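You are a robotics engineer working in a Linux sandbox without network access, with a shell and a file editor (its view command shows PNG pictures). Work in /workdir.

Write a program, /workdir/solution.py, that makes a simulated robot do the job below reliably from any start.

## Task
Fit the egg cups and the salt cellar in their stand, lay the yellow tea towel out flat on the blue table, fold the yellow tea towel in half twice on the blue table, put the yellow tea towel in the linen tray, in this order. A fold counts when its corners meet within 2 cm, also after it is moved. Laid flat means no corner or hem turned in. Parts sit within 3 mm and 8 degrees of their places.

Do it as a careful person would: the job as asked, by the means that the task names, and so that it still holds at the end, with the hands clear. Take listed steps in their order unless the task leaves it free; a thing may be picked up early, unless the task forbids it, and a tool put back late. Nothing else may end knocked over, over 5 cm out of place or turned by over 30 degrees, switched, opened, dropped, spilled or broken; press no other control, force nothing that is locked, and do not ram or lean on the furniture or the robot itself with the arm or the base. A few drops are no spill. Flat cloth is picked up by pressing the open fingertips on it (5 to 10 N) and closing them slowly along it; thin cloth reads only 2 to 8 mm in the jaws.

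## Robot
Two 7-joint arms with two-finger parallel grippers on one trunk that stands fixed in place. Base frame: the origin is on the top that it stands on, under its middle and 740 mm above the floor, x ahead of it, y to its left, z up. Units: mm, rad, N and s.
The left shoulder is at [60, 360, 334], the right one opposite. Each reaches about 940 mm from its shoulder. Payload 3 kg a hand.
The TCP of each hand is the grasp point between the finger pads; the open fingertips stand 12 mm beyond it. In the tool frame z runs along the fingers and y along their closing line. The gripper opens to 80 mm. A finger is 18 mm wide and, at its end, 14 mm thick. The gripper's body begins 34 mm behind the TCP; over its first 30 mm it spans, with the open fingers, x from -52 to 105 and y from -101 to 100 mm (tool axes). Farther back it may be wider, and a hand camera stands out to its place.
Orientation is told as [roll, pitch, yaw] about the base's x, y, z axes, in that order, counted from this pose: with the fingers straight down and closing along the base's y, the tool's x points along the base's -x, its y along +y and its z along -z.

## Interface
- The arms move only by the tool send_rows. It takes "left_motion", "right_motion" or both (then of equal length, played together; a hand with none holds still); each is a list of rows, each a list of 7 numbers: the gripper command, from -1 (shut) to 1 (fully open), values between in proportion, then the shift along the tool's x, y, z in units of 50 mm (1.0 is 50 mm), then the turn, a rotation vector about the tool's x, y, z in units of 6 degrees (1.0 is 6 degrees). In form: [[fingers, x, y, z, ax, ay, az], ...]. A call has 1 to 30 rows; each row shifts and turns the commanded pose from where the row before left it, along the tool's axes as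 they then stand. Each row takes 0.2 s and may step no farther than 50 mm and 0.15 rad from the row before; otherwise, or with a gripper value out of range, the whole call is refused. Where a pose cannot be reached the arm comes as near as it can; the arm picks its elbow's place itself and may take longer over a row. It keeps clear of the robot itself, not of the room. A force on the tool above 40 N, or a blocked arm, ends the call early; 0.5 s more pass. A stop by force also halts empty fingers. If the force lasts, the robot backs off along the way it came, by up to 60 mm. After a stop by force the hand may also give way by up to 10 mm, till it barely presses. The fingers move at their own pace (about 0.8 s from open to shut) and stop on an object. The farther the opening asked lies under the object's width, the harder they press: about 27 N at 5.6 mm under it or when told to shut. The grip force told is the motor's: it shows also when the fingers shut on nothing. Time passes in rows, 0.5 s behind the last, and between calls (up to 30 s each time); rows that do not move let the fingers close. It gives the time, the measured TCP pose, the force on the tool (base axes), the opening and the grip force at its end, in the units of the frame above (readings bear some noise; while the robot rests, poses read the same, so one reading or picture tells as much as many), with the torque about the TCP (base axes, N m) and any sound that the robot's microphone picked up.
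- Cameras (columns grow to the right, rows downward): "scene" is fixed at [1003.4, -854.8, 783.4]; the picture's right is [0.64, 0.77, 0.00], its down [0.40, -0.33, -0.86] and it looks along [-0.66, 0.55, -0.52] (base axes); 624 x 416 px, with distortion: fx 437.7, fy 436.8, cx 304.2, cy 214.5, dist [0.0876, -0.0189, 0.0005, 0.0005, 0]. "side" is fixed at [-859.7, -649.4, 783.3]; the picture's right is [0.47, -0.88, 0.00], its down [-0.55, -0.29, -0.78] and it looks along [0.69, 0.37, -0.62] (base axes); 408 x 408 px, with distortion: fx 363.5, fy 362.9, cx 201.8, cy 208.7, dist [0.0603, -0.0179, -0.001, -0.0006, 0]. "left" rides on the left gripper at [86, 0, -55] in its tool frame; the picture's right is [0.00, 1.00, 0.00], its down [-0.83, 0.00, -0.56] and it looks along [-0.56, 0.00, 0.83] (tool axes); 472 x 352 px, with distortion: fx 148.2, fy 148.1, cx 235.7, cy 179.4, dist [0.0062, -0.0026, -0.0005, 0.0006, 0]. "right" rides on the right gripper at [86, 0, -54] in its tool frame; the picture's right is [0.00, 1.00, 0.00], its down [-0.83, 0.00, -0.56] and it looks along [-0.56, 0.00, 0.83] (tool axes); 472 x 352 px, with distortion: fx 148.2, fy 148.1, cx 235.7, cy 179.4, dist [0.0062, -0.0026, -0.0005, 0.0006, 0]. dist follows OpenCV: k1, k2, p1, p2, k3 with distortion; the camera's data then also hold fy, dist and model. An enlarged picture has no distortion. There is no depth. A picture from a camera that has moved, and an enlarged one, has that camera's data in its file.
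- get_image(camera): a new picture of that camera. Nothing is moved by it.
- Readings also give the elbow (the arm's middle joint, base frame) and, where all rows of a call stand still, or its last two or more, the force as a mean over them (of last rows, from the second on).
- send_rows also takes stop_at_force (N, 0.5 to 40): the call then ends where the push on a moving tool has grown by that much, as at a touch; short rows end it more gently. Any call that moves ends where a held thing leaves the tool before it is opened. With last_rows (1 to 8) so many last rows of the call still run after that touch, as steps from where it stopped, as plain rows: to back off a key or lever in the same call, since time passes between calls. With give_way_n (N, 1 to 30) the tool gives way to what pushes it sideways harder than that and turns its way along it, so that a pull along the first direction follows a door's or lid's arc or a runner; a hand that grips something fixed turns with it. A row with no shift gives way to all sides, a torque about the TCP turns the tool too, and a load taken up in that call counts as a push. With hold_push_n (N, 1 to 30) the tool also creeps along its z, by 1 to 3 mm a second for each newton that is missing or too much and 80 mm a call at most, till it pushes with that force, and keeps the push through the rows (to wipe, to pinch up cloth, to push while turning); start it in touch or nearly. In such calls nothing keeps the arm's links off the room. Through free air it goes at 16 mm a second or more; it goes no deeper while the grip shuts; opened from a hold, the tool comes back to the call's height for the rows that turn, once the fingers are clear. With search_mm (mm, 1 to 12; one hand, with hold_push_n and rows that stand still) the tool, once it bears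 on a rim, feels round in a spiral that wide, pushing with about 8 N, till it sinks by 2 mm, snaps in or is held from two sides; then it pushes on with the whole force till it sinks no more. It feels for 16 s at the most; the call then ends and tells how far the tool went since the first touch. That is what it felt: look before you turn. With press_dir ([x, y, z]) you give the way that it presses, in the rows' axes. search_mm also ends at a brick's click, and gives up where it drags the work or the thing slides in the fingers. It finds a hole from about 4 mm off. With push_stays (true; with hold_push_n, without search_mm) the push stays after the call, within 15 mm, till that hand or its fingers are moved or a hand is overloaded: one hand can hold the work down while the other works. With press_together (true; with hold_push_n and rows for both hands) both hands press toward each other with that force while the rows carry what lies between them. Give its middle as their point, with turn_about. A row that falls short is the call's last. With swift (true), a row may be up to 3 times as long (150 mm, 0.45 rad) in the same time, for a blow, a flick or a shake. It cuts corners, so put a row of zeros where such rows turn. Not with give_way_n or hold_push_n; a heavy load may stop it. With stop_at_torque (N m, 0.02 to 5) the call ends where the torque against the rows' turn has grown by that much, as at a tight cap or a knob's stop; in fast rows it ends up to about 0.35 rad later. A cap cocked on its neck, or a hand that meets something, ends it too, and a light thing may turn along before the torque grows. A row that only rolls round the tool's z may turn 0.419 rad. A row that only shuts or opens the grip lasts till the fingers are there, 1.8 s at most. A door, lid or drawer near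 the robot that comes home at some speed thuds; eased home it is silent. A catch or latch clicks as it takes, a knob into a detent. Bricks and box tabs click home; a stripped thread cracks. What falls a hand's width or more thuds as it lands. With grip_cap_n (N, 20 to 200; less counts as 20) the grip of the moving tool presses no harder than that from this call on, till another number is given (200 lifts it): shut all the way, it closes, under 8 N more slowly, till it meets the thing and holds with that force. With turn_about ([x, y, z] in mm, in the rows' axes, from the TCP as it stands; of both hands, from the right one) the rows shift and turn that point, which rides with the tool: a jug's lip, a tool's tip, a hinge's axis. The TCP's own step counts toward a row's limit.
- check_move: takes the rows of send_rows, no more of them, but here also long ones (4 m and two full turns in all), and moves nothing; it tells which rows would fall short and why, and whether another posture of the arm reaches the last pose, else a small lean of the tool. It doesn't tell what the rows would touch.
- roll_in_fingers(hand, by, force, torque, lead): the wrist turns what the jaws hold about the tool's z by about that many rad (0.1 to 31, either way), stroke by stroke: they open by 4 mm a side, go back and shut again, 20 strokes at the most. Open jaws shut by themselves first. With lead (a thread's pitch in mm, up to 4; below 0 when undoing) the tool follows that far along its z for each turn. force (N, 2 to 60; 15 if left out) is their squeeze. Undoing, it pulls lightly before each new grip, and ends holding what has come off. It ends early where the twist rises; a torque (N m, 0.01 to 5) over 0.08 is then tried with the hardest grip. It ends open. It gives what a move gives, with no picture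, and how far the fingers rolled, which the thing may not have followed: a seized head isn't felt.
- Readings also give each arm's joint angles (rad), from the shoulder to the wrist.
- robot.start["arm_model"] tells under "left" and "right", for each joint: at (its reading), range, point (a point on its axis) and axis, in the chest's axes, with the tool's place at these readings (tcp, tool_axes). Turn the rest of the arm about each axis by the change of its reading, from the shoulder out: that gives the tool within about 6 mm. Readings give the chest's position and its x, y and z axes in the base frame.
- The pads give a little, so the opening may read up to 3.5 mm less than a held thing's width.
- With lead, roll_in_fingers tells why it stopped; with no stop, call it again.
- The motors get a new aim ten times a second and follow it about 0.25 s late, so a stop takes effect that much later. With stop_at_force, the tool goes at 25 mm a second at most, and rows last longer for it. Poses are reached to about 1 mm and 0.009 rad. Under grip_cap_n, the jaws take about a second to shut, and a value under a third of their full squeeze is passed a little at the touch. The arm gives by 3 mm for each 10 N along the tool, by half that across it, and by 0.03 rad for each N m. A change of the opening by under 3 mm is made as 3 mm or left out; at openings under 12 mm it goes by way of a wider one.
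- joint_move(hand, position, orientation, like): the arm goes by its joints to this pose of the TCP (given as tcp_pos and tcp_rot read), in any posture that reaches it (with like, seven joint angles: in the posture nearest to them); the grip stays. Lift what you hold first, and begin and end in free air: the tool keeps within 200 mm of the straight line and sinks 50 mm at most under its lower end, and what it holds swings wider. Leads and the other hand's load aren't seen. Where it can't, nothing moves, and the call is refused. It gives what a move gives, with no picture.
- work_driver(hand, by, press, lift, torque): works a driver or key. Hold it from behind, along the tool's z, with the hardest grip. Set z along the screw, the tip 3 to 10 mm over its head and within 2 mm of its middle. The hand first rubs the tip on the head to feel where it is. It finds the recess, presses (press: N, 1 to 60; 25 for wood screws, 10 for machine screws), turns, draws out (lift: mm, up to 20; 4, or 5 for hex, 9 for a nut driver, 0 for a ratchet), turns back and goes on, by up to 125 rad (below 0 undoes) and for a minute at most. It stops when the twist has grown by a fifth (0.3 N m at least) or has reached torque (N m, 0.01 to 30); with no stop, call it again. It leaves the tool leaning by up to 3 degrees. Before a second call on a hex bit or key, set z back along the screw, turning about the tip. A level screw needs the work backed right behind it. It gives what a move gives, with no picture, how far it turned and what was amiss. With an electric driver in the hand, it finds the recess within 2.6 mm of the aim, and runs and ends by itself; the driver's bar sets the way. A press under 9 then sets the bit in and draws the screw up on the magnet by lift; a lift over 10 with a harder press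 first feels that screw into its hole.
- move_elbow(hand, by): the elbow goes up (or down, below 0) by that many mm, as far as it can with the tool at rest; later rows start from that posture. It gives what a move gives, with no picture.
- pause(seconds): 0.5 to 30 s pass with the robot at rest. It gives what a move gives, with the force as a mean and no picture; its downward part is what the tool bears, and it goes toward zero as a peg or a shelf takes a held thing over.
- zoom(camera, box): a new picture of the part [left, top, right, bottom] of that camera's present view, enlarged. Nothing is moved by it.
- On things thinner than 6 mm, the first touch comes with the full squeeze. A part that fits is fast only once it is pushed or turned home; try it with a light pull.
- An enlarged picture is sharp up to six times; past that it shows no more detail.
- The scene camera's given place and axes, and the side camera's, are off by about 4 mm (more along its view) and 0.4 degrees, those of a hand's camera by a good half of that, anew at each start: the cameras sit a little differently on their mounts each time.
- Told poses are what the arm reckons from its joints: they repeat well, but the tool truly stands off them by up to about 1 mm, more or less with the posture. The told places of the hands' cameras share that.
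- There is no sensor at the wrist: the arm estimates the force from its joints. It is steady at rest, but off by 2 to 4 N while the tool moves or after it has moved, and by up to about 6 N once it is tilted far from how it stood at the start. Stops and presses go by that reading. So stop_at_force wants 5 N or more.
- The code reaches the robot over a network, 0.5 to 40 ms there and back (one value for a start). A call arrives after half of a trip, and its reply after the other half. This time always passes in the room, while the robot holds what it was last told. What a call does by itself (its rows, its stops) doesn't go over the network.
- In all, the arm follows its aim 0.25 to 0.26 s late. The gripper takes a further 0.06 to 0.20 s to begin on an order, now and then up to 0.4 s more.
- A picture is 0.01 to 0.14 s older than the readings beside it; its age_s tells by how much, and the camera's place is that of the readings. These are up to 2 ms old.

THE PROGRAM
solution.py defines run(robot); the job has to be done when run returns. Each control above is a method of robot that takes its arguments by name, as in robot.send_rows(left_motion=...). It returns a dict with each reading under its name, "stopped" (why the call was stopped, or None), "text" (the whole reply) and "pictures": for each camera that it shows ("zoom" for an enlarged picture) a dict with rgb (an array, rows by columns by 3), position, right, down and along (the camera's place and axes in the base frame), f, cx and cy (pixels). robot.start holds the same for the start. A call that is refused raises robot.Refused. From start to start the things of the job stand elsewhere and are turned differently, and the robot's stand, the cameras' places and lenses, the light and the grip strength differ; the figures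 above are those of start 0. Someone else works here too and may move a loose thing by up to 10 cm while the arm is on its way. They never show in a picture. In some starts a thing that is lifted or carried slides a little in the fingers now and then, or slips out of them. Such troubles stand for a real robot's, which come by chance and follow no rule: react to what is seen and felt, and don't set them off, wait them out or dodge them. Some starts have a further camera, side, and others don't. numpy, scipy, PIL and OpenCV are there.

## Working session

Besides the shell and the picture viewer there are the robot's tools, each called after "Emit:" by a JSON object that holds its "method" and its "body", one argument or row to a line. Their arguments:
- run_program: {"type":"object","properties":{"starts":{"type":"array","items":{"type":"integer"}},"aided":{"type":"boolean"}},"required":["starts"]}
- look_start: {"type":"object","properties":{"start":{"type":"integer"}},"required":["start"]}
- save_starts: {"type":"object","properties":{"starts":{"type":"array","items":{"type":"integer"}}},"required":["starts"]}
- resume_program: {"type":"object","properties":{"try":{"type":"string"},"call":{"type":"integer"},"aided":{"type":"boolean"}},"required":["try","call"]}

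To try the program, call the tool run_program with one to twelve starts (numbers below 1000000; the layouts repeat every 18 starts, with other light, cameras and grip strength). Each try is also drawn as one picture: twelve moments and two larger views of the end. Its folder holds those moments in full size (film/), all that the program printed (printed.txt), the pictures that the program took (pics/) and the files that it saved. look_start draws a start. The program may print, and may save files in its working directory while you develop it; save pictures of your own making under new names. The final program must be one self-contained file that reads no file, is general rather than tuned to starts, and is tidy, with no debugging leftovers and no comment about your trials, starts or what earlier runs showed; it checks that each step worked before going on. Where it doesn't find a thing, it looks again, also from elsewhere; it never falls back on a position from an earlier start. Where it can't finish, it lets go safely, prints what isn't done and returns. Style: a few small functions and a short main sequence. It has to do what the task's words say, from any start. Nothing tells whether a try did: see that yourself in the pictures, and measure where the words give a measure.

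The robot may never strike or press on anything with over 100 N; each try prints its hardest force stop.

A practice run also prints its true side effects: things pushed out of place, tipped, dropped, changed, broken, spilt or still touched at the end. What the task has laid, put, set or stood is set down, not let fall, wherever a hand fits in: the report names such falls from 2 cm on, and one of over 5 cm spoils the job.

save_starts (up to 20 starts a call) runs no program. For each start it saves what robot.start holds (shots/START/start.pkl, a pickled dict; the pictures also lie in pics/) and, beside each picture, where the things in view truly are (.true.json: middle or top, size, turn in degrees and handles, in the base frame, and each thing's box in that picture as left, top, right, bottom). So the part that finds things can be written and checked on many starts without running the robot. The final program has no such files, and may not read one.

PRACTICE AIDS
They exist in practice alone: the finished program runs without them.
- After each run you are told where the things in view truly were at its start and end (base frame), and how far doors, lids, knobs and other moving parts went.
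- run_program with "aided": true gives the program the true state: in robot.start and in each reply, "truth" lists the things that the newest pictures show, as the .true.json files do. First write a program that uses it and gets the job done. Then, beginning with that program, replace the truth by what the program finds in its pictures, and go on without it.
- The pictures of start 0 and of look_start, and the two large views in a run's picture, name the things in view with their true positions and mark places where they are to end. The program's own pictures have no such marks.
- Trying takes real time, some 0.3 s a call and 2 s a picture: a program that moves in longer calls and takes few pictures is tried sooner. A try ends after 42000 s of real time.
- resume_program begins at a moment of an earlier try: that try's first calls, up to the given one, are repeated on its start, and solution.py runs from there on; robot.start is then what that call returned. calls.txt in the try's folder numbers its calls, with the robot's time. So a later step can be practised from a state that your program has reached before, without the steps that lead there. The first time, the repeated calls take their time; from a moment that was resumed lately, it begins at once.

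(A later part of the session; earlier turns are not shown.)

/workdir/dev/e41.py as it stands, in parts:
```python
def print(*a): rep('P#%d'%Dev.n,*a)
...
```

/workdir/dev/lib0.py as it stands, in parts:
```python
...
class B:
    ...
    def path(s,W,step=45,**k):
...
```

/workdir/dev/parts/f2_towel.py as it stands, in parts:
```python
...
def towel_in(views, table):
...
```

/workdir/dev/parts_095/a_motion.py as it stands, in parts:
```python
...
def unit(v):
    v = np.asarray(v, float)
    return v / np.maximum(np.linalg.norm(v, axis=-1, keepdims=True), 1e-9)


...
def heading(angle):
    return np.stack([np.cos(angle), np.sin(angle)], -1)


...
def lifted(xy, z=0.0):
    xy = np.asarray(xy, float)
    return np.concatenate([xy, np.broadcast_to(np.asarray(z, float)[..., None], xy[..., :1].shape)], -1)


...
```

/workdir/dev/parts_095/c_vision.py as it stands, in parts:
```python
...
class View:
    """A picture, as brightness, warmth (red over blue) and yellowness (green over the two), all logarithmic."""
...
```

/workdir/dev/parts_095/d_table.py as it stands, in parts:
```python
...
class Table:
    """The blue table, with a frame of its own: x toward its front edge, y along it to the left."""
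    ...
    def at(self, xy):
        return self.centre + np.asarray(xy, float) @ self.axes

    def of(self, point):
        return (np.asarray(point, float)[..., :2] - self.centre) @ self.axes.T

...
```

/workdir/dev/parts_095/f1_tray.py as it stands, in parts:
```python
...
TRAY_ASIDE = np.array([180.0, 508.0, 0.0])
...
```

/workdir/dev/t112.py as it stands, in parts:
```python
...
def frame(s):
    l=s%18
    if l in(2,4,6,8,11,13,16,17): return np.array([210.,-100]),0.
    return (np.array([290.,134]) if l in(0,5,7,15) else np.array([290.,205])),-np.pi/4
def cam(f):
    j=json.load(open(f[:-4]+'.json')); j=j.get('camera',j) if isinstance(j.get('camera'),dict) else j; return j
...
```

View /workdir/dev/v.png

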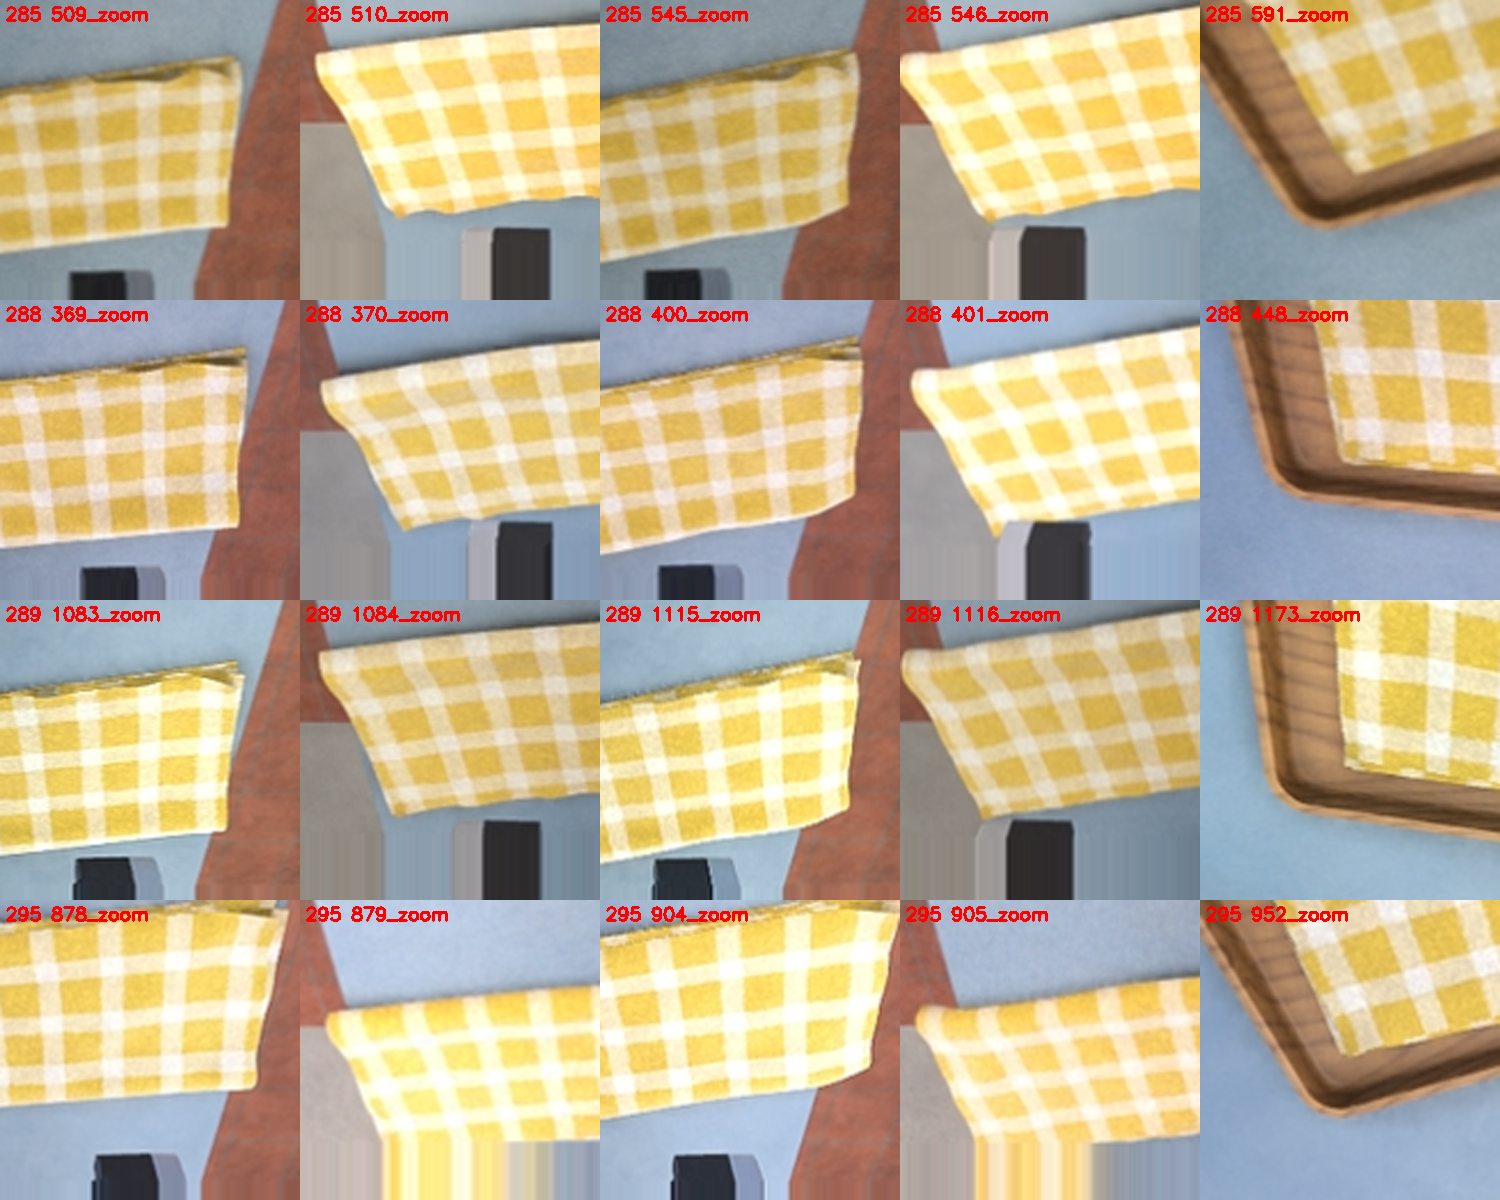

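```bash
cd /workdir/dev; for d in ../runs/0[6-9][0-9]_start*; do [ -f $d/rep.txt ] && awk -v s=${d##*runs/} '/^F#/{if(r) printf "%s %s->%s | ",s,p,$2; p=$2; r=0} /^ramp/{r=1}' $d/rep.txt; done | sed 's/_start/:/g' | fold -w 220 | head -20; echo; cat iron.py | head -40; for s in 095_start261 095_start234 088_start227 093_start251; do echo $s; grep -E 'FLAT' ../runs/$s/rep.txt | tail -1; awk '/>> fold_once/{n++} n==1' ../runs/$s/log.txt | grep -E '^   C|^>> (grip_edge|fold_again|hang)|REP F2' | sed -n '1,200p' | awk '/REP F2/{print; exit} {print}' | uniq | tail -12 | cut -c1-100; done
```

```text
065:168 z[29,7,1,1]->z[18,5,1,1] | 065:168 z[18,7,1,1]->z[13,4,1,1] | 065:168 z[5,1,3,14]->z[2,1,2,14] | 065:169 z[20,8,2,11]->z[15,6,1,11] | 065:174 z[15,4,1,16]->z[15,4,1,8] | 065:174 z[23,1,4,12]->z[13,1,1,12] | 065:1
74 z[7,1,1,15]->z[7,1,2,8] | 065:174 z[7,1,1,8]->z[7,1,1,8] | 065:175 z[9,25,1,1]->z[7,17,1,1] | 065:175 z[23,1,2,14]->z[3,1,2,1] | 065:175 z[17,1,1,21]->z[14,1,1,12] | 065:175 z[16,5,1,10]->z[15,3,1,10] | 065:176 z[11,1
,6,12]->z[9,1,1,8] | 065:177 z[4,1,2,14]->z[4,1,1,12] | 065:178 z[15,2,1,13]->z[13,1,1,8] | 065:178 z[24,1,13,10]->z[8,1,17,10] | 065:179 z[2,17,5,21]->z[1,17,4,19] | 065:179 z[10,7,4,13]->z[6,7,1,13] | 077:180 z[7,1,1,3
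3]->z[7,1,1,13] | 077:181 z[2,1,1,1]->z[2,1,1,1] | 077:181 z[1,1,1,1]->z[1,3,1,1] | 077:181 z[1,2,1,1]->z[1,2,1,1] | 077:181 z[1,13,14,16]->z[1,9,12,16] | 077:181 z[1,8,21,6]->z[1,7,19,6] | 077:181 z[1,7,1,6]->z[1,7,1,6]
 | 077:182 z[18,2,9,17]->z[16,1,2,14] | 077:182 z[1,9,1,1]->z[1,8,1,1] | 077:185 z[4,1,7,10]->z[4,1,7,7] | 077:185 z[3,12,5,4]->z[3,10,5,2] | 077:186 z[1,1,7,1]->z[1,1,1,1] | 077:186 z[1,1,5,4]->z[1,1,4,2] | 077:186 z[1,
1,3,3]->z[1,1,1,3] | 077:186 z[1,1,4,5]->z[1,1,4,5] | 077:186 z[17,14,11,18]->z[14,16,9,11] | 077:186 z[13,5,12,11]->z[13,2,12,10] | 077:186 z[12,15,8,18]->z[10,14,8,19] | 077:186 z[13,7,11,19]->z[11,1,11,19] | 077:186 z
[9,1,7,15]->z[9,1,7,12] | 077:187 z[1,14,4,12]->z[1,6,1,9] | 077:187 z[1,7,11,9]->z[1,6,11,4] | 077:187 z[7,1,1,9]->z[7,1,1,8] | 077:187 z[7,1,1,8]->z[7,1,1,9] | 077:188 z[1,1,1,3]->z[1,1,1,1] | 077:188 z[1,1,1,3]->z[1,1
,1,3] | 077:188 z[1,6,1,1]->z[1,5,1,1] | 077:188 z[1,1,1,6]->z[1,1,1,6] | 077:188 z[1,1,1,3]->z[1,1,1,3] | 077:188 z[2,1,1,6]->z[2,1,1,4] | 077:189 z[5,12,1,11]->z[5,9,1,12] | 077:189 z[6,6,1,13]->z[6,1,1,13] | 077:189 z
[5,7,1,18]->z[5,7,1,12] | 077:190 z[23,1,2,1]->z[17,1,2,1] | 077:190 z[16,5,1,14]->z[9,5,1,1] | 079:192 z[25,1,1,6]->z[8,1,1,5] | 079:192 z[7,7,5,16]->z[7,1,1,12] | 079:192 z[19,14,6,7]->z[20,12,6,2] | 079:192 z[15,12,14
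,20]->z[10,9,14,18] | 079:192 z[10,12,13,18]->z[9,12,9,18] | 079:192 z[1,1,1,1]->z[1,1,1,1] | 079:192 z[1,1,1,1]->z[1,1,1,1] | 079:192 z[1,1,7,1]->z[1,1,1,1] | 079:195 z[1,1,1,14]->z[1,1,1,11] | 079:195 z[1,3,15,15]->z[1
,5,16,9] | 079:196 z[1,13,2,9]->z[1,1,1,9] | 079:196 z[1,1,1,12]->z[1,1,1,12] | 079:198 z[15,7,2,21]->z[15,5,1,12] | 079:198 z[3,1,1,15]->z[3,1,1,8] | 079:198 z[2,1,1,9]->z[2,1,1,9] | 079:198 z[20,3,6,19]->z[14,3,6,12] |
 079:198 z[14,3,6,12]->z[14,3,1,12] | 079:199 z[11,1,10,9]->z[8,1,3,8] | 079:199 z[8,1,1,8]->z[8,1,3,8] | 079:199 z[12,3,1,4]->z[12,1,1,4] | 079:199 z[12,1,1,4]->z[11,1,1,3] | 079:199 z[3,1,13,2]->z[4,1,9,2] | 079:199 z[
15,1,1,8]->z[19,1,2,7] | 079:200 z[14,2,3,4]->z[9,1,1,1] | 079:201 z[14,2,3,11]->z[12,1,1,9] | 079:203 z[1,1,1,17]->z[1,1,1,13] | 079:203 z[9,11,1,21]->z[9,10,1,14] | 079:203 z[13,1,1,18]->z[3,1,7,13] | 079:203 z[1,1,7,1
4]->z[1,1,7,14] | 087:202 z[15,1,7,10]->z[8,1,7,4] | 087:204 z[12,1,1,3]->z[10,1,1,3] | 087:204 z[14,1,1,8]->z[12,1,1,8] | 087:204 z[17,1,1,14]->z[10,1,1,14] | 087:204 z[5,1,1,11]->z[5,1,1,11] | 087:204 z[5,1,1,11]->z[5,
1,1,10] | 087:204 z[6,1,11,10]->z[6,1,11,10] | 087:204 z[8,1,6,7]->z[19,1,6,8] | 087:205 z[8,1,1,2]->z[10,1,1,2] | 087:206 z[18,12,11,17]->z[11,12,9,12] | 087:206 z[10,17,5,13]->z[10,9,1,13] | 087:207 z[5,4,1,10]->z[17,4
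,1,15] | 087:207 z[17,14,1,7]->z[12,7,1,6] | 087:207 z[12,7,1,7]->z[12,7,1,7] | 087:207 z[3,9,1,6]->z[18,9,1,18] | 087:207 z[18,14,1,17]->z[13,9,1,16] | 087:209 z[7,1,1,3]->z[6,1,1,3] | 087:209 z[15,1,1,14]->z[13,1,1,9] 
| 087:209 z[11,1,1,5]->z[11,1,1,7] | 087:209 z[10,2,1,7]->z[10,3,1,7] | 087:209 z[16,4,1,14]->z[18,4,1,18] | 087:210 z[4,1,12,8]->z[18,1,11,20] | 087:210 z[18,2,22,17]->z[12,1,14,17] | 087:210 z[23,8,1,13]->z[17,8,1,13] 
| 087:212 z[3,7,11,4]->z[3,7,8,9] | 087:212 z[10,4,5,11]->z[11,4,4,11] | 087:212 z[11,5,3,11]->z[11,5,1,11] | 087:212 z[17,1,5,11]->z[10,1,5,10] | 087:212 z[9,8,10,12]->z[9,8,10,12] | 087:212 z[6,12,6,2]->z[5,11,4,1] | 0
87:213 z[23,2,1,21]->z[14,2,1,21] | 087:213 z[14,1,1,17]->z[13,1,1,17] | 087:213 z[20,2,1,6]->z[16,2,1,6] | 087:213 z[16,1,1,6]->z[15,1,1,6] | 087:213 z[16,1,7,18]->z[16,1,7,13] | 087:217 z[32,12,1,15]->z[26,8,1,14] | 08
7:217 z[1,1,1,8]->z[1,1,1,1] | 087:217 z[1,1,1,7]->z[1,1,1,2] | 087:219 z[3,1,1,7]->z[3,1,1,7] | 087:219 z[3,1,1,6]->z[3,1,1,8] | 087:219 z[25,1,1,16]->z[15,1,1,16] | 087:219 z[8,1,1,10]->z[7,1,1,10] | 087:219 z[12,1,1,1

def show(rig,T,tag):
    Dev.tag=tag; p=survey(rig,T); c=tc(); k=[np.argmin(length(c[:,:2]-x)) for x in p.corners]
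    rep(tag,'#%d'%Dev.n,'z',S(c[k,2]),'off',S(length(c[k,:2]-p.corners)),'tip',S(length(p.tips-p.corners)),S([length(c[k[i]]-c[k[i-1]]) for i in range(4)]),'top',int(tw()['top_z'])); return p
def stroke(rig,T,p,far,a=55,b=14,gap=3.2,step=8.,hands=HANDS):
    ks=dict(zip(HANDS,[1,2] if far else [0,3])); P={}; Q={}
    for h in hands:
        k=ks[h]; way=turned(unit(QUARTERS[k]),p.turn)
        for D,pt in((P,p.corners[k]-a*way),(Q,p.corners[k]+b*way)):
            D[h]=T.pose(h,pt,15,-SIDE[h]*np.pi/2); D[h][2]=tip_drop(D[h])+gap
        rig.opening[h]=0.
    rig.go({h:[shifted(x,dz=90)] for h,x in P.items()}); rig.raise_elbows(hands)
    rig.go({h:[shifted(x,dz=22)] for h,x in P.items()},step=20.)
    rig.move({h:[x] for h,x in P.items()},step=6.)
    rig.move({h:[x] for h,x in Q.items()},step=step)
    rig.rise(hands,40); rig.opening.update(dict.fromkeys(hands,40.))
def plain_release(rig,T,way):
    rig.grip(HANDS,30.); rig.rise(HANDS,35)
_smooth=smooth_out
def zs(rig,T,tag,p0):
    lift(rig,T,HANDS,130); Dev.tag=tag
    for h,k in zip(HANDS,(1,2)): look(rig,h,square(T.at(p0.corners[k]),70,5))
    c=tc(); k=[np.argmin(length(c[:,:2]-x)) for x in p0.corners]; rep(tag,'#%d'%Dev.n,S(c[k[1]]),S(c[k[2]]),S([length(c[k[i]]-c[k[i-1]]) for i in range(1,4)]),'top',int(tw()['top_z'])); return c[k]
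def ramp(rig,T,p,far,prof,depth=2.):
    ks=dict(zip(HANDS,[1,2] if far else [0,3])); P={}
    for h,k in ks.items():
        way=turned(unit(QUARTERS[k]),p.turn); P[h]=[]; rig.opening[h]=0.
        for a,z in prof:
            x=T.pose(h,p.corners[k]+a*way,15,-SIDE[h]*np.pi/2); x[2]=tip_drop(x)+z; P[h].append(x)
    rig.go({h:[shifted(x[0],dz=80)] for h,x in P.items()}); rig.raise_elbows()
    rig.go({h:[x[0]] for h,x in P.items()},step=25.); rig.move({h:x[1:] for h,x in P.items()},step=7.)
    if depth: rig.press(HANDS,depth)
    rig.rise(HANDS,40)
095_start261
F#347 z[1,3,11,1] off[4,9,5,5] tip[3,6,4,4] m7 FLAT
   C [[399,-157,-10],[357,193,1],[357,198,2],[399,-150,0]]
   C [[398,-157,-8],[357,193,1],[357,198,2],[397,-150,2]]
   C [[398,-158,-6],[357,193,1],[357,198,2],[396,-150,3]]
>> grip_edge
   C [[398,-158,-6],[357,193,1],[357,198,2],[396,-150,3]]
   C [[389,-157,26],[357,193,1],[357,198,2],[384,-148,28]]
   C [[392,-154,26],[357,193,1],[357,198,2],[386,-145,30]]
   C [[388,-154,30],[357,193,1],[357,198,2],[386,-147,29]]
   C [[348,188,41],[358,199,1],[359,205,3],[351,178,34]]
   C [[336,205,38],[357,199,1],[357,204,2],[347,195,32]]
   C [[352,212,15],[358,197,1],[359,204,3],[355,212,2]]
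REP F2 G21 x[0,-3,1,-6] y[0,14,6,15] z[1,2,3,15]
095_start234
F#369 z[5,1,9,9] off[3,5,5,7] tip[1,5,2,6] m7 FLAT
   C [[393,-165,-2],[358,189,1],[357,198,6],[397,-157,4]]
   C [[392,-165,-1],[358,189,1],[357,198,6],[397,-157,4]]
>> grip_edge
   C [[392,-165,-1],[358,189,1],[357,198,6],[397,-157,4]]
   C [[387,-164,21],[358,189,1],[357,198,6],[386,-152,28]]
   C [[387,-162,23],[358,189,1],[357,198,6],[388,-150,31]]
   C [[384,-162,26],[358,189,1],[357,198,6],[388,-150,32]]
   C [[351,189,36],[357,195,1],[356,206,8],[359,173,32]]
   C [[349,188,36],[357,195,1],[356,205,8],[358,173,32]]
   C [[349,195,36],[359,196,0],[356,207,3],[361,182,32]]
   C [[360,203,14],[359,196,1],[359,206,5],[370,196,7]]
REP F2 G15 x[0,-1,11,1] y[0,11,1,8] z[1,5,7,14]
088_start227
F#405 z[1,1,4,6] off[3,4,2,5] tip[0,5,4,7] m7 FLAT
   C [[399,-160,-10],[357,192,1],[358,199,2],[405,-152,-1]]
   C [[397,-161,-8],[357,192,1],[358,199,2],[400,-154,0]]
   C [[396,-161,-8],[357,192,1],[358,199,2],[400,-154,0]]
>> grip_edge
   C [[396,-161,-8],[357,192,1],[358,199,2],[400,-154,0]]
   C [[391,-157,27],[357,192,1],[358,199,2],[391,-150,32]]
   C [[391,-157,27],[357,192,1],[358,199,2],[393,-149,31]]
   C [[387,-157,30],[357,192,1],[358,199,2],[390,-149,34]]
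   C [[346,183,41],[353,206,1],[354,214,2],[353,171,38]]
   C [[345,194,37],[355,206,1],[355,214,3],[352,184,38]]
   C [[358,203,16],[357,206,1],[358,214,3],[365,203,4]]
REP F2 G17 x[0,1,8,1] y[0,8,-3,-3] z[1,3,4,16]
093_start251
F#386 z[1,7,5,2] off[1,7,2,2] tip[4,7,5,1] m5 FLAT
   C [[355,199,2],[398,-151,11],[399,-155,-5],[356,196,1]]
   C [[355,199,2],[399,-151,10],[399,-155,-5],[356,196,1]]
   C [[355,198,2],[399,-151,9],[399,-155,-5],[356,196,1]]
>> grip_edge
   C [[355,198,2],[399,-151,9],[399,-155,-5],[356,196,1]]
   C [[355,198,2],[390,-148,30],[388,-153,29],[356,196,1]]
   C [[355,198,2],[391,-146,32],[390,-148,31],[356,196,1]]
   C [[355,198,2],[390,-145,33],[388,-149,31],[356,196,1]]
   C [[352,213,2],[353,176,36],[348,184,39],[354,210,1]]
   C [[356,215,3],[357,186,38],[350,195,40],[357,212,1]]
   C [[358,215,2],[364,209,4],[360,206,13],[359,211,1]]
REP F2 G14 x[0,-1,5,1] y[0,4,-2,-5] z[1,2,4,13]
```

```bash
cd /workdir/dev; cat > t117.py <<'EOF'
import sys,glob,os,cv2,numpy as np
d='../runs/%s_start%s'%tuple(sys.argv[1:3]); a,b=map(int,sys.argv[3:5]); W=int(sys.argv[5]) if len(sys.argv)>5 else 310
num=lambda f:int(os.path.basename(f).split('_')[0]); T=[]
for f in sorted(glob.glob(d+'/pics/*.png'),key=num):
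    if a<=num(f)<=b: t=cv2.resize(cv2.imread(f),(W,W*3//4),interpolation=cv2.INTER_AREA); cv2.putText(t,os.path.basename(f)[:-4],(5,18),0,.55,(0,0,255),2); T.append(t)
n=1560//W
while len(T)%n: T.append(0*T[0])
cv2.imwrite('v.png',np.vstack([np.hstack(T[i:i+n]) for i in range(0,len(T),n)]))
EOF
ls ../runs/097_start298/pics | grep png | sort -n | tail -75 | sed 's/.png//; s/_zoom//' | tr '\n' ' '
```

```text
141 152 180 183 185 190 192 198 207 208 210 219 221 225 234 239 240 245_right 277 278 296 314 315 320 341_left 342_right 349 350 359 361 366 367 370_right 377 379 383 384 390_right 397 399 403 404 407_right 415 417 423 424 429_right 436 438 443 444 449_right 456 458 462 463 468_right 476 478 482 483 488_right 495 497 502 503 508_right 515 517 521 522 527_right 535 544 
```

```bash
cd /workdir/dev; python3 t117.py 097 298 277 350 && echo ok; cat > t118.py <<'EOF'
import glob,re,numpy as np
R=[]
for d in sorted(glob.glob('../runs/088_start*')+glob.glob('../runs/09[35]_start*')):
    flat=None; C=None; row=None
    for l in open(d+'/log.txt'):
        if l.startswith('   C '): C=np.array(eval(l[5:]),float)
        if 'FLAT' in l: flat=eval(re.search(r'z(\[[^]]*\])',l).group(1))
        if l.startswith('>> fold_again'):
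            r=np.argsort(C[:,1]); top=r[0] if C[r[0],2]<C[r[1],2] else r[1]; third=r[0]+r[1]-top
            bot=[k for k in r[2:] if {k,top} in({0,1},{2,3})][0]; sec=r[2]+r[3]-bot; row=[int(d.split('start')[1]),flat[2],C[top,2]]; ks=[sec,third,top]; F1=np.r_[(C[sec]-C[bot])[:2],(C[top]-C[third])[:2]]
        if l.startswith('corners'): C=np.array(eval(l[8:]),float)
        if l.startswith('REP F2') and row: f2=C[ks]-C[bot]
        if l.startswith('REP LD') and row:
            ld=(C[ks]-C[bot])[:,[1,0,2]]*[-1,1,1]; print(row[0],'L%d'%(row[0]%18),'flat',row[1],'over %d'%row[2],'F1',F1.astype(int).tolist(),'F2',f2.astype(int).tolist(),'LD',ld.astype(int).tolist()); R.append((f2,ld)); row=None
R=np.array(R); print(R.mean(0).round(1).tolist(),R.std(0).round(1).tolist())
EOF
python3 t118.py | tr -d ' ' | sed 's/L/ L/; s/flat/ flat/; s/over/ over/; s/F/ F/g; s/\]LD/] LD/'
```

```text
ok
204 L6 flat6 over-4 F1[-2,0,2,2] F2[[-2,2,-2],[-18,-1,5],[4,-3,0]] LD[[-1,-1,-3],[-7,2,5],[-5,4,-1]]
205 L7 flat13 over-5 F1[-2,-8,-4,1] F2[[0,-7,4],[1,-8,6],[-7,-12,18]] LD[[-4,2,3],[-21,3,4],[-25,-4,20]]
212 L14 flat10 over-16 F1[1,-7,-13,3] F2[[2,-5,8],[5,-9,8],[-5,-14,16]] LD[[-4,0,10],[-16,1,6],[-25,-5,16]]
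216 L0 flat1 over-8 F1[2,-1,-1,2] F2[[3,-1,1],[10,-13,3],[6,-15,10]] LD[[3,2,2],[-7,2,3],[-7,-1,9]]
218 L2 flat1 over-8 F1[1,1,-1,-5] F2[[1,2,1],[5,-10,5],[0,-12,12]] LD[[1,1,2],[-9,2,3],[-10,-1,8]]
220 L4 flat6 over-11 F1[1,1,-3,0] F2[[2,1,2],[5,-9,3],[-2,-8,8]] LD[[2,2,2],[-4,2,4],[-4,-2,9]]
226 L10 flat1 over-8 F1[5,2,3,-4] F2[[5,3,1],[13,-7,7],[7,-6,6]] LD[[3,5,2],[-3,3,3],[1,-4,5]]
227 L11 flat4 over-10 F1[1,7,-5,-8] F2[[1,8,2],[8,-3,3],[1,-3,15]] LD[[2,6,2],[-10,8,4],[-10,6,15]]Traceback (most recent call last):
  File "/workdir/dev/t118.py", line 10, in <module>
    bot=[k for k in r[2:] if {k,top} in({0,1},{2,3})][0]; sec=r[2]+r[3]-bot; row=[int(d.split('start')[1]),flat[2],C[top,2]]; ks=[sec,third,top]; F1=np.r_[(C[sec]-C[bot])[:2],(C[top]-C[third])[:2]]
                                                                                                           ~~~~^^^
TypeError: 'NoneType' object is not subscriptable
```

View /workdir/dev/v.png

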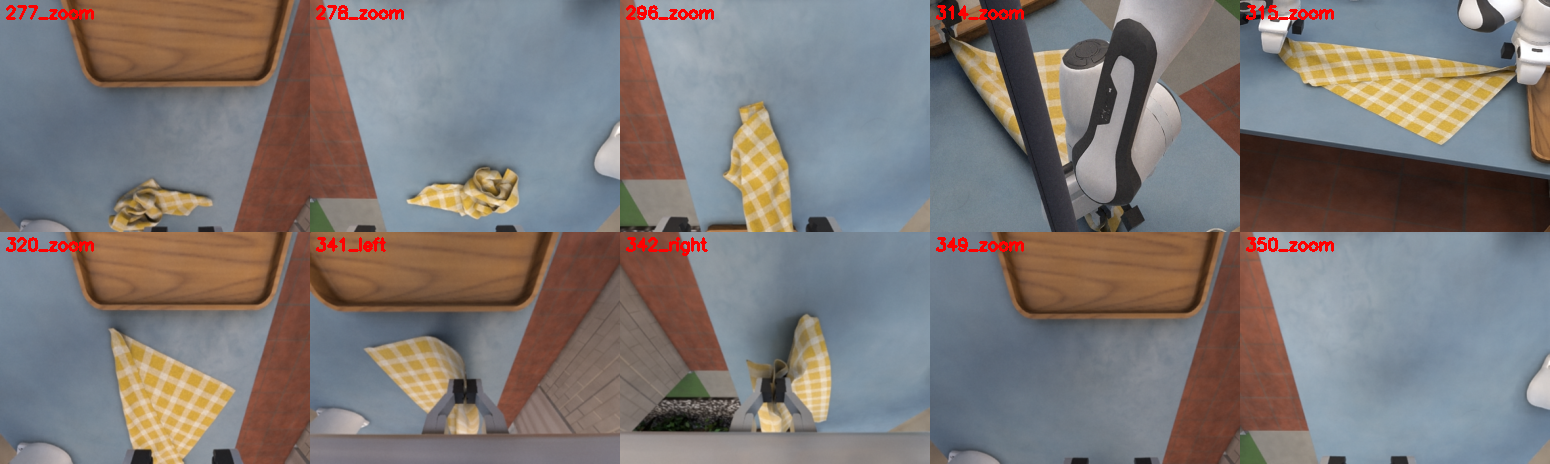

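```bash
cd /workdir/dev; sed -i "s/if l.startswith('>> fold_again'):/if l.startswith('>> fold_again') and C is not None and flat:/" t118.py; python3 t118.py | tail -n +9 | tr -d ' ' | sed 's/L/ L/; s/flat/ flat/; s/over/ over/; s/F/ F/g; s/\]LD/] LD/'; cat > u.py <<'EOF'
from t112 import *
import importlib.util
from scipy.spatial.transform import Rotation
open('/tmp/sol.py','w').write(''.join(open(f).read() for f in sorted(glob.glob('parts/*.py'))))
sp=importlib.util.spec_from_file_location('sol','/tmp/sol.py'); S=importlib.util.module_from_spec(sp); sys.modules['sol']=S; sp.loader.exec_module(S)
def tool(j):
    A=np.array([j[k] for k in('right','down','along')]).T@S.CAMERA_AXES; return np.array(j['position'])-A@S.CAMERA_PLACE,A
def hiding(self,j,h):
    grid=np.dstack(np.meshgrid(*[np.arange(0,n,4.)+1.5 for n in self.size])); rays=S.unit(S.lifted((grid-self.matrix[2:])/self.matrix[:2],1.)@self.axes)
    x,y,z=np.moveaxis(rays@tool(j)[1],-1,0); return cv2.resize(((-x>1.05*z)&(abs(y)<-.8*x)|(-x>2*z)).astype('f4'),tuple(self.size))
S.View.hiding=hiding
def view(f): j=cam(f); j['rgb']=cv2.imread(f)[:,:,::-1]; return S.View(j,j)
def num(f): return int(os.path.basename(f).split('_')[0])
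EOF
cat > t119.py <<'EOF'
from u import *
for d in sorted(glob.glob('../runs/09[67]_start*')):
    s=int(d.split('start')[1]); T=S.Table(*frame(s)); T.tray=(S.TRAY_ASIDE[:2],0.); T.stand=(T.at((250,-400)),0.); out=[]
    for f in sorted(glob.glob(d+'/pics/*_left.png'),key=num):
        if not num(f): continue
        g=glob.glob(d+'/pics/%03d_right.png'%(num(f)+1)); o=[]
        for x in [f]+g:
            q=T.of(tool(cam(x))[0])
            try: p=S.towel_in([view(x)],T); o.append('%d/%d'%(p.area*(p.points[:,0]<q[0]-85).mean()/1000,q[0]-np.percentile(p.points[:,0],1)))
            except S.Trouble: o.append('-')
        out.append('#%d '%num(f)+' '.join(o))
    print(s,' | '.join(out))
EOF
python3 t119.py; python3 t117.py 097 297 100 215 260; ls ../runs/097_start297/pics | grep png | sort -n | sed 's/.png//; s/_zoom//' | tr '\n' ' '
```

```text
231 L15 flat1 over-10 F1[2,1,1,-6] F2[[2,2,1],[11,-13,11],[5,-11,9]] LD[[2,2,2],[-2,-1,4],[0,-6,5]]
235 L1 flat1 over1 F1[1,3,2,-5] F2[[2,3,6],[5,-10,4],[1,-9,5]] LD[[0,3,3],[-11,4,5],[-12,1,7]]
234 L0 flat1 over-5 F1[2,-5,-4,5] F2[[1,-4,2],[-2,-3,5],[-8,-9,6]] LD[[-3,3,2],[-18,2,6],[-13,-7,6]]
236 L2 flat1 over-4 F1[1,10,0,-9] F2[[0,9,1],[5,11,3],[-8,15,3]] LD[[1,10,1],[-3,11,3],[-5,12,4]]
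239 L5 flat1 over-7 F1[-4,-10,-2,1] F2[[1,-5,11],[1,-4,13],[-7,-7,11]] LD[[-6,-1,13],[-13,2,11],[-15,-2,11]]
242 L8 flat3 over0 F1[4,-3,-1,3] F2[[4,-1,1],[3,-1,4],[-1,-6,7]] LD[[2,3,2],[-4,0,4],[-4,-6,6]]
246 L12 flat1 over-2 F1[-3,7,4,-8] F2[[-4,7,-2],[-6,-1,8],[-2,6,8]] LD[[3,-2,-1],[3,-11,5],[3,2,6]]
247 L13 flat1 over-8 F1[0,-2,-2,0] F2[[1,-3,2],[1,1,3],[-2,-2,6]] LD[[-2,3,1],[-13,10,3],[-14,6,5]]
251 L17 flat5 over-6 F1[-1,2,0,-4] F2[[-1,4,1],[5,-2,3],[1,-5,12]] LD[[0,6,1],[-7,8,2],[-6,2,9]]
234 L0 flat9 over-5 F1[-1,9,-5,-8] F2[[0,10,4],[11,0,6],[1,7,13]] LD[[0,10,3],[-6,10,7],[-7,5,13]]
248 L14 flat1 over-5 F1[1,5,0,-7] F2[[0,4,3],[9,-8,1],[6,-9,11]] LD[[1,3,2],[2,2,3],[4,2,6]]
254 L2 flat1 over-2 F1[1,10,-4,-8] F2[[1,10,1],[5,3,3],[-6,9,7]] LD[[4,10,1],[-4,12,3],[-8,10,6]]
255 L3 flat1 over-8 F1[2,-1,0,0] F2[[2,-1,1],[6,-4,2],[6,-6,7]] LD[[-2,0,1],[-23,7,2],[-18,3,2]]
258 L6 flat1 over-7 F1[-1,11,2,-7] F2[[-1,8,-3],[5,-4,3],[5,10,3]] LD[[3,-1,-4],[-3,-8,2],[-4,6,2]]
260 L8 flat1 over0 F1[-1,-2,-1,3] F2[[0,-3,2],[5,-8,2],[-6,-7,6]] LD[[-1,4,2],[-8,4,3],[-9,0,5]]
261 L9 flat11 over-10 F1[1,5,0,-7] F2[[1,7,2],[-3,15,1],[-6,15,14]] LD[[2,7,2],[-14,19,1],[-14,17,13]]
262 L10 flat5 over-2 F1[2,5,2,-5] F2[[2,5,3],[6,-1,2],[5,-1,7]] LD[[2,6,3],[-3,7,7],[-2,-4,9]]
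[[[0.9,2.2,2.1],[3.8,-3.6,4.6],[-0.5,-3.3,8.8]],[[0.3,3.3,2.2],[-8.2,4.0,4.1],[-8.4,1.4,7.8]]][[[1.8,4.9,2.9],[6.2,6.5,2.9],[5.0,8.6,4.3]],[[2.6,3.4,3.2],[6.5,6.0,2.1],[7.4,5.9,4.7]]]
272 #274 23/232 23/248
273 #469 24/221 23/251
274 #276 26/237 20/232
275 #356 27/246 27/251 | #724 26/262 29/254
276 #247 14/219 21/221 | #443 19/244 26/242 | #490 28/252 28/251 | #573 25/251 25/248
277 #263 18/253 29/267 | #439 25/265 33/275
278 #254 20/226 19/217
279 #338 26/239 20/235 | #642 19/220 21/229 | #1004 17/266 26/251 | #1188 24/242 27/256
280 #398 27/242 21/233 | #659 30/248 27/253 | #707 28/253 30/262 | #755 29/251 31/253
281 #258 29/248 27/258
282 #362 27/239 25/253 | #663 28/257 8/240 | #711 29/251 26/255
283 #277 25/240 21/245
284 
285 #316 29/267 33/267 | #377 35/269 29/277 | #430 21/218 23/223
286 #264 25/235 15/231
287 #254 25/242 23/245
288 #270 23/235 23/229
289 #702 20/231 27/263 | #764 23/223 24/271 | #816 33/257 31/271 | #867 20/209 21/238 | #954 30/254 25/282 | #1007 29/248 29/256
291 #305 23/263 32/261
293 #341 21/242 29/251 | #753 25/253 25/237 | #1029 - 27/262 | #1160 25/256 30/263
295 #317 - 27/261 | #413 24/250 27/249 | #667 - 11/215 | #803 16/238 27/266
297 
298 #341 15/231 5/144
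300 #291 26/243 25/250
000_left 000_right 000_scene 000_side 004 009 021 024 033 034 037 048 059 060 062 073 093 102 103 106 120 134 136 141 149 151 164 166 168 174 176 190 192 194 200 202 215 217 219 225 227 242 244 247 252 254 265 271 273 279 281 292 298 300 306 308 326 331 337 339 345 347 352 354 357 365 366 368 377 382 387 389 395 397 401 407 412 415 418 423 425 436 443 449 455 457 459 465 467 470 474 480 485 487 498 502 508 513 515 527 529 533 539 541 552 554 558 570 572 
```

View /workdir/dev/v.png

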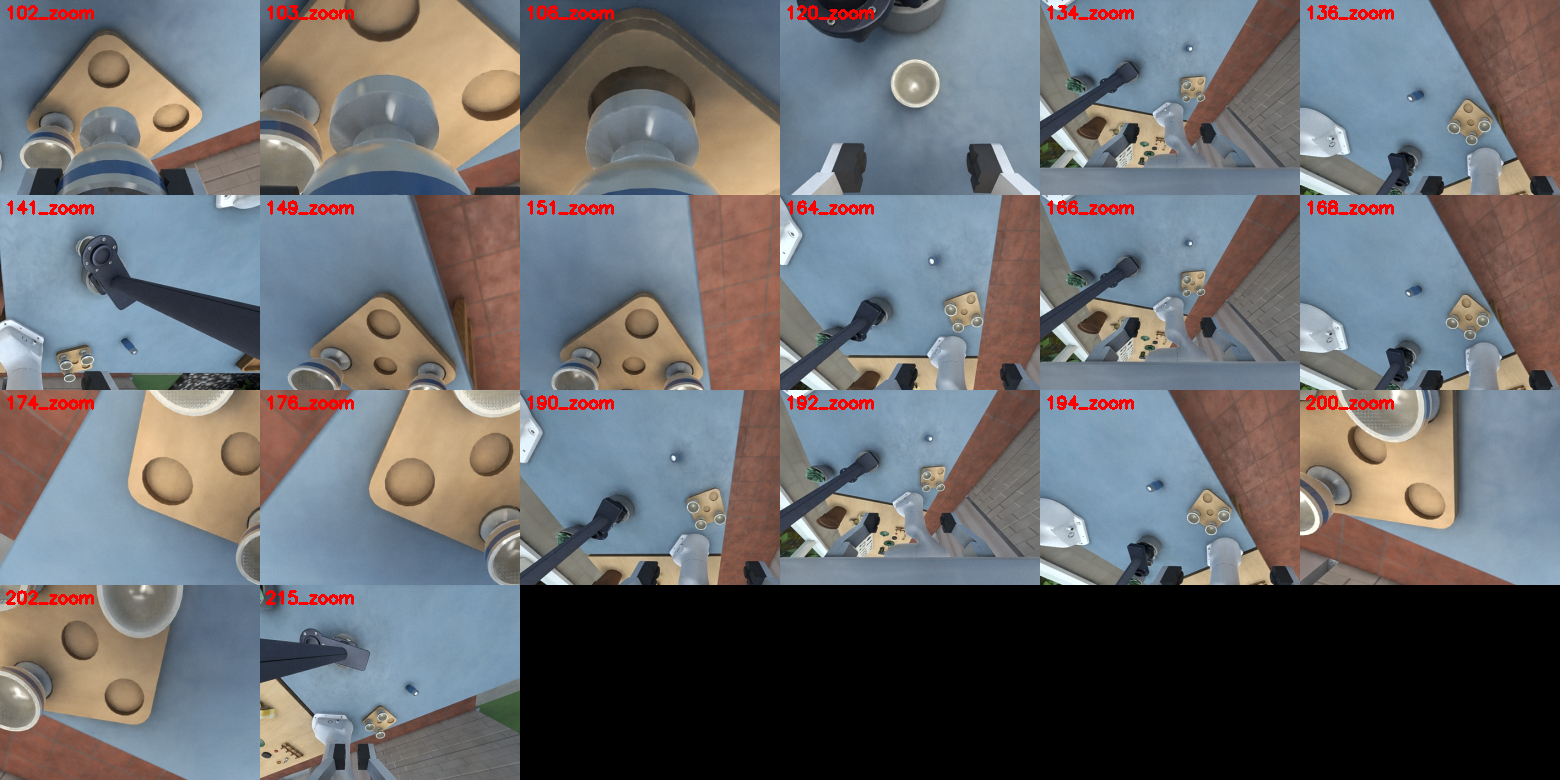

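```bash
cd /workdir/dev; cat > t120.py <<'EOF'
from u import *
d='../runs/%s_start%s'%tuple(sys.argv[1:3]); a,b=map(int,sys.argv[3:5]); out=[]
for f in sorted(glob.glob(d+'/pics/*_zoom.png'),key=num):
    if a<=num(f)<=b:
        p,A=tool(cam(f))
        if p[2]>300: out.append('S'); continue
        y=np.arctan2(-A[1,0],-A[0,0]); out.append('#%d(%d,%d,%d y%d p%.1f)'%(num(f),*p,np.degrees(y),np.arcsin(A[:2,2]@S.heading(y))))
print(' '.join(out))
EOF
python3 t120.py 097 297 110 600; echo; python3 t120.py 097 284 0 1100; echo; python3 t120.py 097 289 0 620; python3 t117.py 097 297 217 400 195
```

```text
#120(-156,-102,124 y-150 p-0.8) S S S #149(347,-300,149 y-149 p0.0) #151(307,-229,149 y-150 p0.0) S S S #174(228,-218,149 y89 p0.0) #176(307,-218,148 y89 p0.0) S S S #200(325,-139,149 y-15 p0.0) #202(305,-216,148 y-15 p0.0) S S S #225(323,-141,149 y-15 p0.0) #227(302,-219,149 y-15 p0.0) S S S #252(362,-192,149 y-75 p0.0) #254(284,-213,148 y-75 p0.0) S S S #279(376,-201,149 y-75 p0.0) #281(300,-222,149 y-75 p0.0) S S S #306(318,-287,149 y-150 p0.0) #308(279,-218,149 y-150 p0.0) S S S S #345(322,-284,150 y-150 p0.0) #347(280,-215,148 y-150 p0.0) #352(370,-77,149 y-105 p0.0) #354(294,-56,149 y-105 p0.0) #357(305,-66,141 y135 p0.2) #365(238,-260,149 y-120 p0.2) #366(238,-260,149 y-120 p0.2) #368(240,-259,88 y-119 p0.2) S S S S #395(222,-205,149 y74 p0.0) #397(299,-225,149 y74 p-0.0) S S S S S #423(221,-206,149 y74 p0.0) #425(300,-225,149 y74 p0.0) S S S S S S #465(286,-300,149 y179 p0.0) #467(287,-220,149 y179 p0.0) S S S #485(314,-144,148 y0 p0.0) #487(314,-224,150 y0 p0.0) S S S #513(380,-187,149 y-60 p0.0) #515(310,-227,148 y-60 p0.0) S S S #539(366,-295,149 y-135 p0.0) #541(310,-237,150 y-135 p0.0) S S S #570(385,-256,149 y-105 p0.0) #572(307,-235,149 y-105 p0.0)

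S #9(272,-176,141 y149 p0.0) #26(190,-223,107 y-164 p0.0) #39(207,-187,134 y-164 p0.0) #44(92,-93,124 y89 p0.0) #62(187,-29,124 y164 p0.0) #81(294,-31,124 y-164 p0.0) #96(301,-12,125 y120 p0.4) S S S S #178(440,153,150 y-29 p0.0) #180(399,84,150 y-29 p0.0) #187(321,14,124 y-179 p0.4) S S S S S #259(330,124,150 y60 p0.0) #261(399,84,148 y59 p0.0) #268(272,45,124 y-60 p0.4) S S S S S #346(359,15,149 y149 p0.0) #348(398,84,150 y149 p0.0) #354(297,-15,124 y104 p0.4) S S S #423(95,-171,149 y29 p-0.6) #425(135,-239,148 y30 p-0.6) #432(477,48,150 y-120 p0.0) #434(407,88,150 y-120 p0.0) #439(305,16,124 y179 p0.2) #447(207,-291,132 y165 p0.2) #448(207,-291,132 y165 p0.2) #450(205,-290,70 y164 p0.2) #458(399,-46,124 y-179 p0.0) #467(164,-185,132 y-179 p0.0) #468(164,-185,132 y-179 p0.0) #470(167,-183,69 y179 p0.0) #478(531,36,124 y179 p0.0) #486(238,-217,132 y14 p0.0) #487(238,-217,132 y14 p0.0) #489(232,-218,70 y15 p0.0) #498(422,102,141 y45 p-0.2) S S S #517(119,-174,149 y15 p-0.6) S S S #537(438,15,149 y-150 p0.0) #539(397,85,149 y-150 p0.0) #542(497,169,124 y-60 p0.0) #557(354,-13,124 y-59 p0.4) S S S #580(399,-162,149 y-75 p0.0) #582(323,-182,150 y-75 p0.0) S S S S #613(397,4,150 y-179 p0.0) #615(397,85,149 y179 p0.0) #621(394,-58,124 y149 p0.2) S S S S #646(476,-155,149 y-119 p0.0) #648(407,-115,149 y-119 p0.0) S S S S #688(73,-168,149 y60 p-0.6) #690(142,-208,148 y59 p-0.6) #699(320,65,149 y104 p0.0) #701(396,86,149 y105 p0.0) #707(394,-61,123 y120 p0.2) #715(211,-292,132 y-150 p0.2) #716(211,-292,132 y-150 p0.2) S S S S S #754(474,64,150 y-105 p0.0) #756(397,85,150 y-105 p0.0) #764(364,-45,124 y-14 p0.2) S S S #806(476,107,149 y-74 p0.0) #808(398,86,149 y-75 p0.0) #811(393,-49,124 y-179 p0.2) S S S #890(438,18,148 y-150 p0.0) #892(396,86,149 y-150 p-0.0) #895(392,-79,124 y120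 p0.4) S S S #947(479,136,149 y-60 p0.0) #949(410,97,149 y-60 p0.0) #952(413,-50,124 y179 p0.4) S S S #1018(429,20,149 y-164 p0.0) #1020(409,97,149 y-164 p0.0) #1023(387,-82,124 y104 p0.4)

S S S #20(196,-132,124 y179 p0.0) #39(180,-219,108 y-165 p0.0) #51(215,-199,134 y-164 p0.0) #55(263,-104,125 y105 p0.4) S S S S S S S #104(361,-104,149 y-75 p0.0) #106(285,-125,150 y-74 p-0.0) S S S #135(339,-92,149 y-165 p0.0) #137(318,-15,149 y-165 p0.0) #141(164,-58,125 y-165 p0.4) #149(182,-283,133 y-119 p0.4) #150(182,-283,133 y-119 p0.4) #152(186,-280,70 y-119 p0.4) #161(441,-81,124 y-60 p0.2) #169(130,-224,132 y-89 p0.2) #170(130,-224,132 y-89 p0.2) #172(129,-221,70 y-89 p0.2) #177(130,-219,70 y-89 p0.2) #181(129,-221,70 y-90 p0.2) #192(-171,-73,124 y-164 p-0.8) S S S S #221(-133,-103,149 y-149 p-0.3) #223(-172,-34,149 y-150 p-0.3) S S S S S #250(-133,-103,149 y-150 p-0.3) #252(-173,-34,149 y-149 p-0.3) S S S S S #282(-133,-103,149 y-149 p-0.3) #284(-173,-34,149 y-150 p-0.3) S S S S S S #314(-133,-104,149 y-150 p-0.3) #316(-173,-34,149 y-149 p-0.3) S S S S S S #350(-199,-101,149 y-179 p-0.6) #352(-198,-21,149 y179 p-0.6) S S S #384(257,-130,149 y-75 p0.0) #386(179,-150,150 y-74 p0.0) S S S S S S S #422(-228,-97,149 y135 p0.0) #424(-170,-41,149 y134 p0.0) S S S #472(176,-133,149 y-15 p-0.3) #474(157,-210,149 y-14 p-0.3) #479(217,-95,149 y-30 p-0.0) #481(176,-164,149 y-29 p0.0) S S S S #519(378,42,149 y-45 p0.0) #521(321,-14,149 y-44 p-0.0) #524(447,-87,124 y45 p0.0) #532(193,-182,131 y15 p0.0) #533(193,-183,131 y14 p0.0) #535(187,-180,71 y15 p0.0) #543(436,43,124 y60 p-0.0) #552(244,-236,132 y0 p0.0) #553(244,-236,132 y0 p0.0) #555(243,-236,71 y0 p0.0) #562(305,-16,141 y15 p0.2) #571(187,-237,149 y-134 p0.2) #572(187,-237,149 y-134 p0.2) #574(187,-235,87 y-135 p0.2) S S S S #603(647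,291,298 y-134 p0.0) #604(344,-11,299 y45 p0.0)
```

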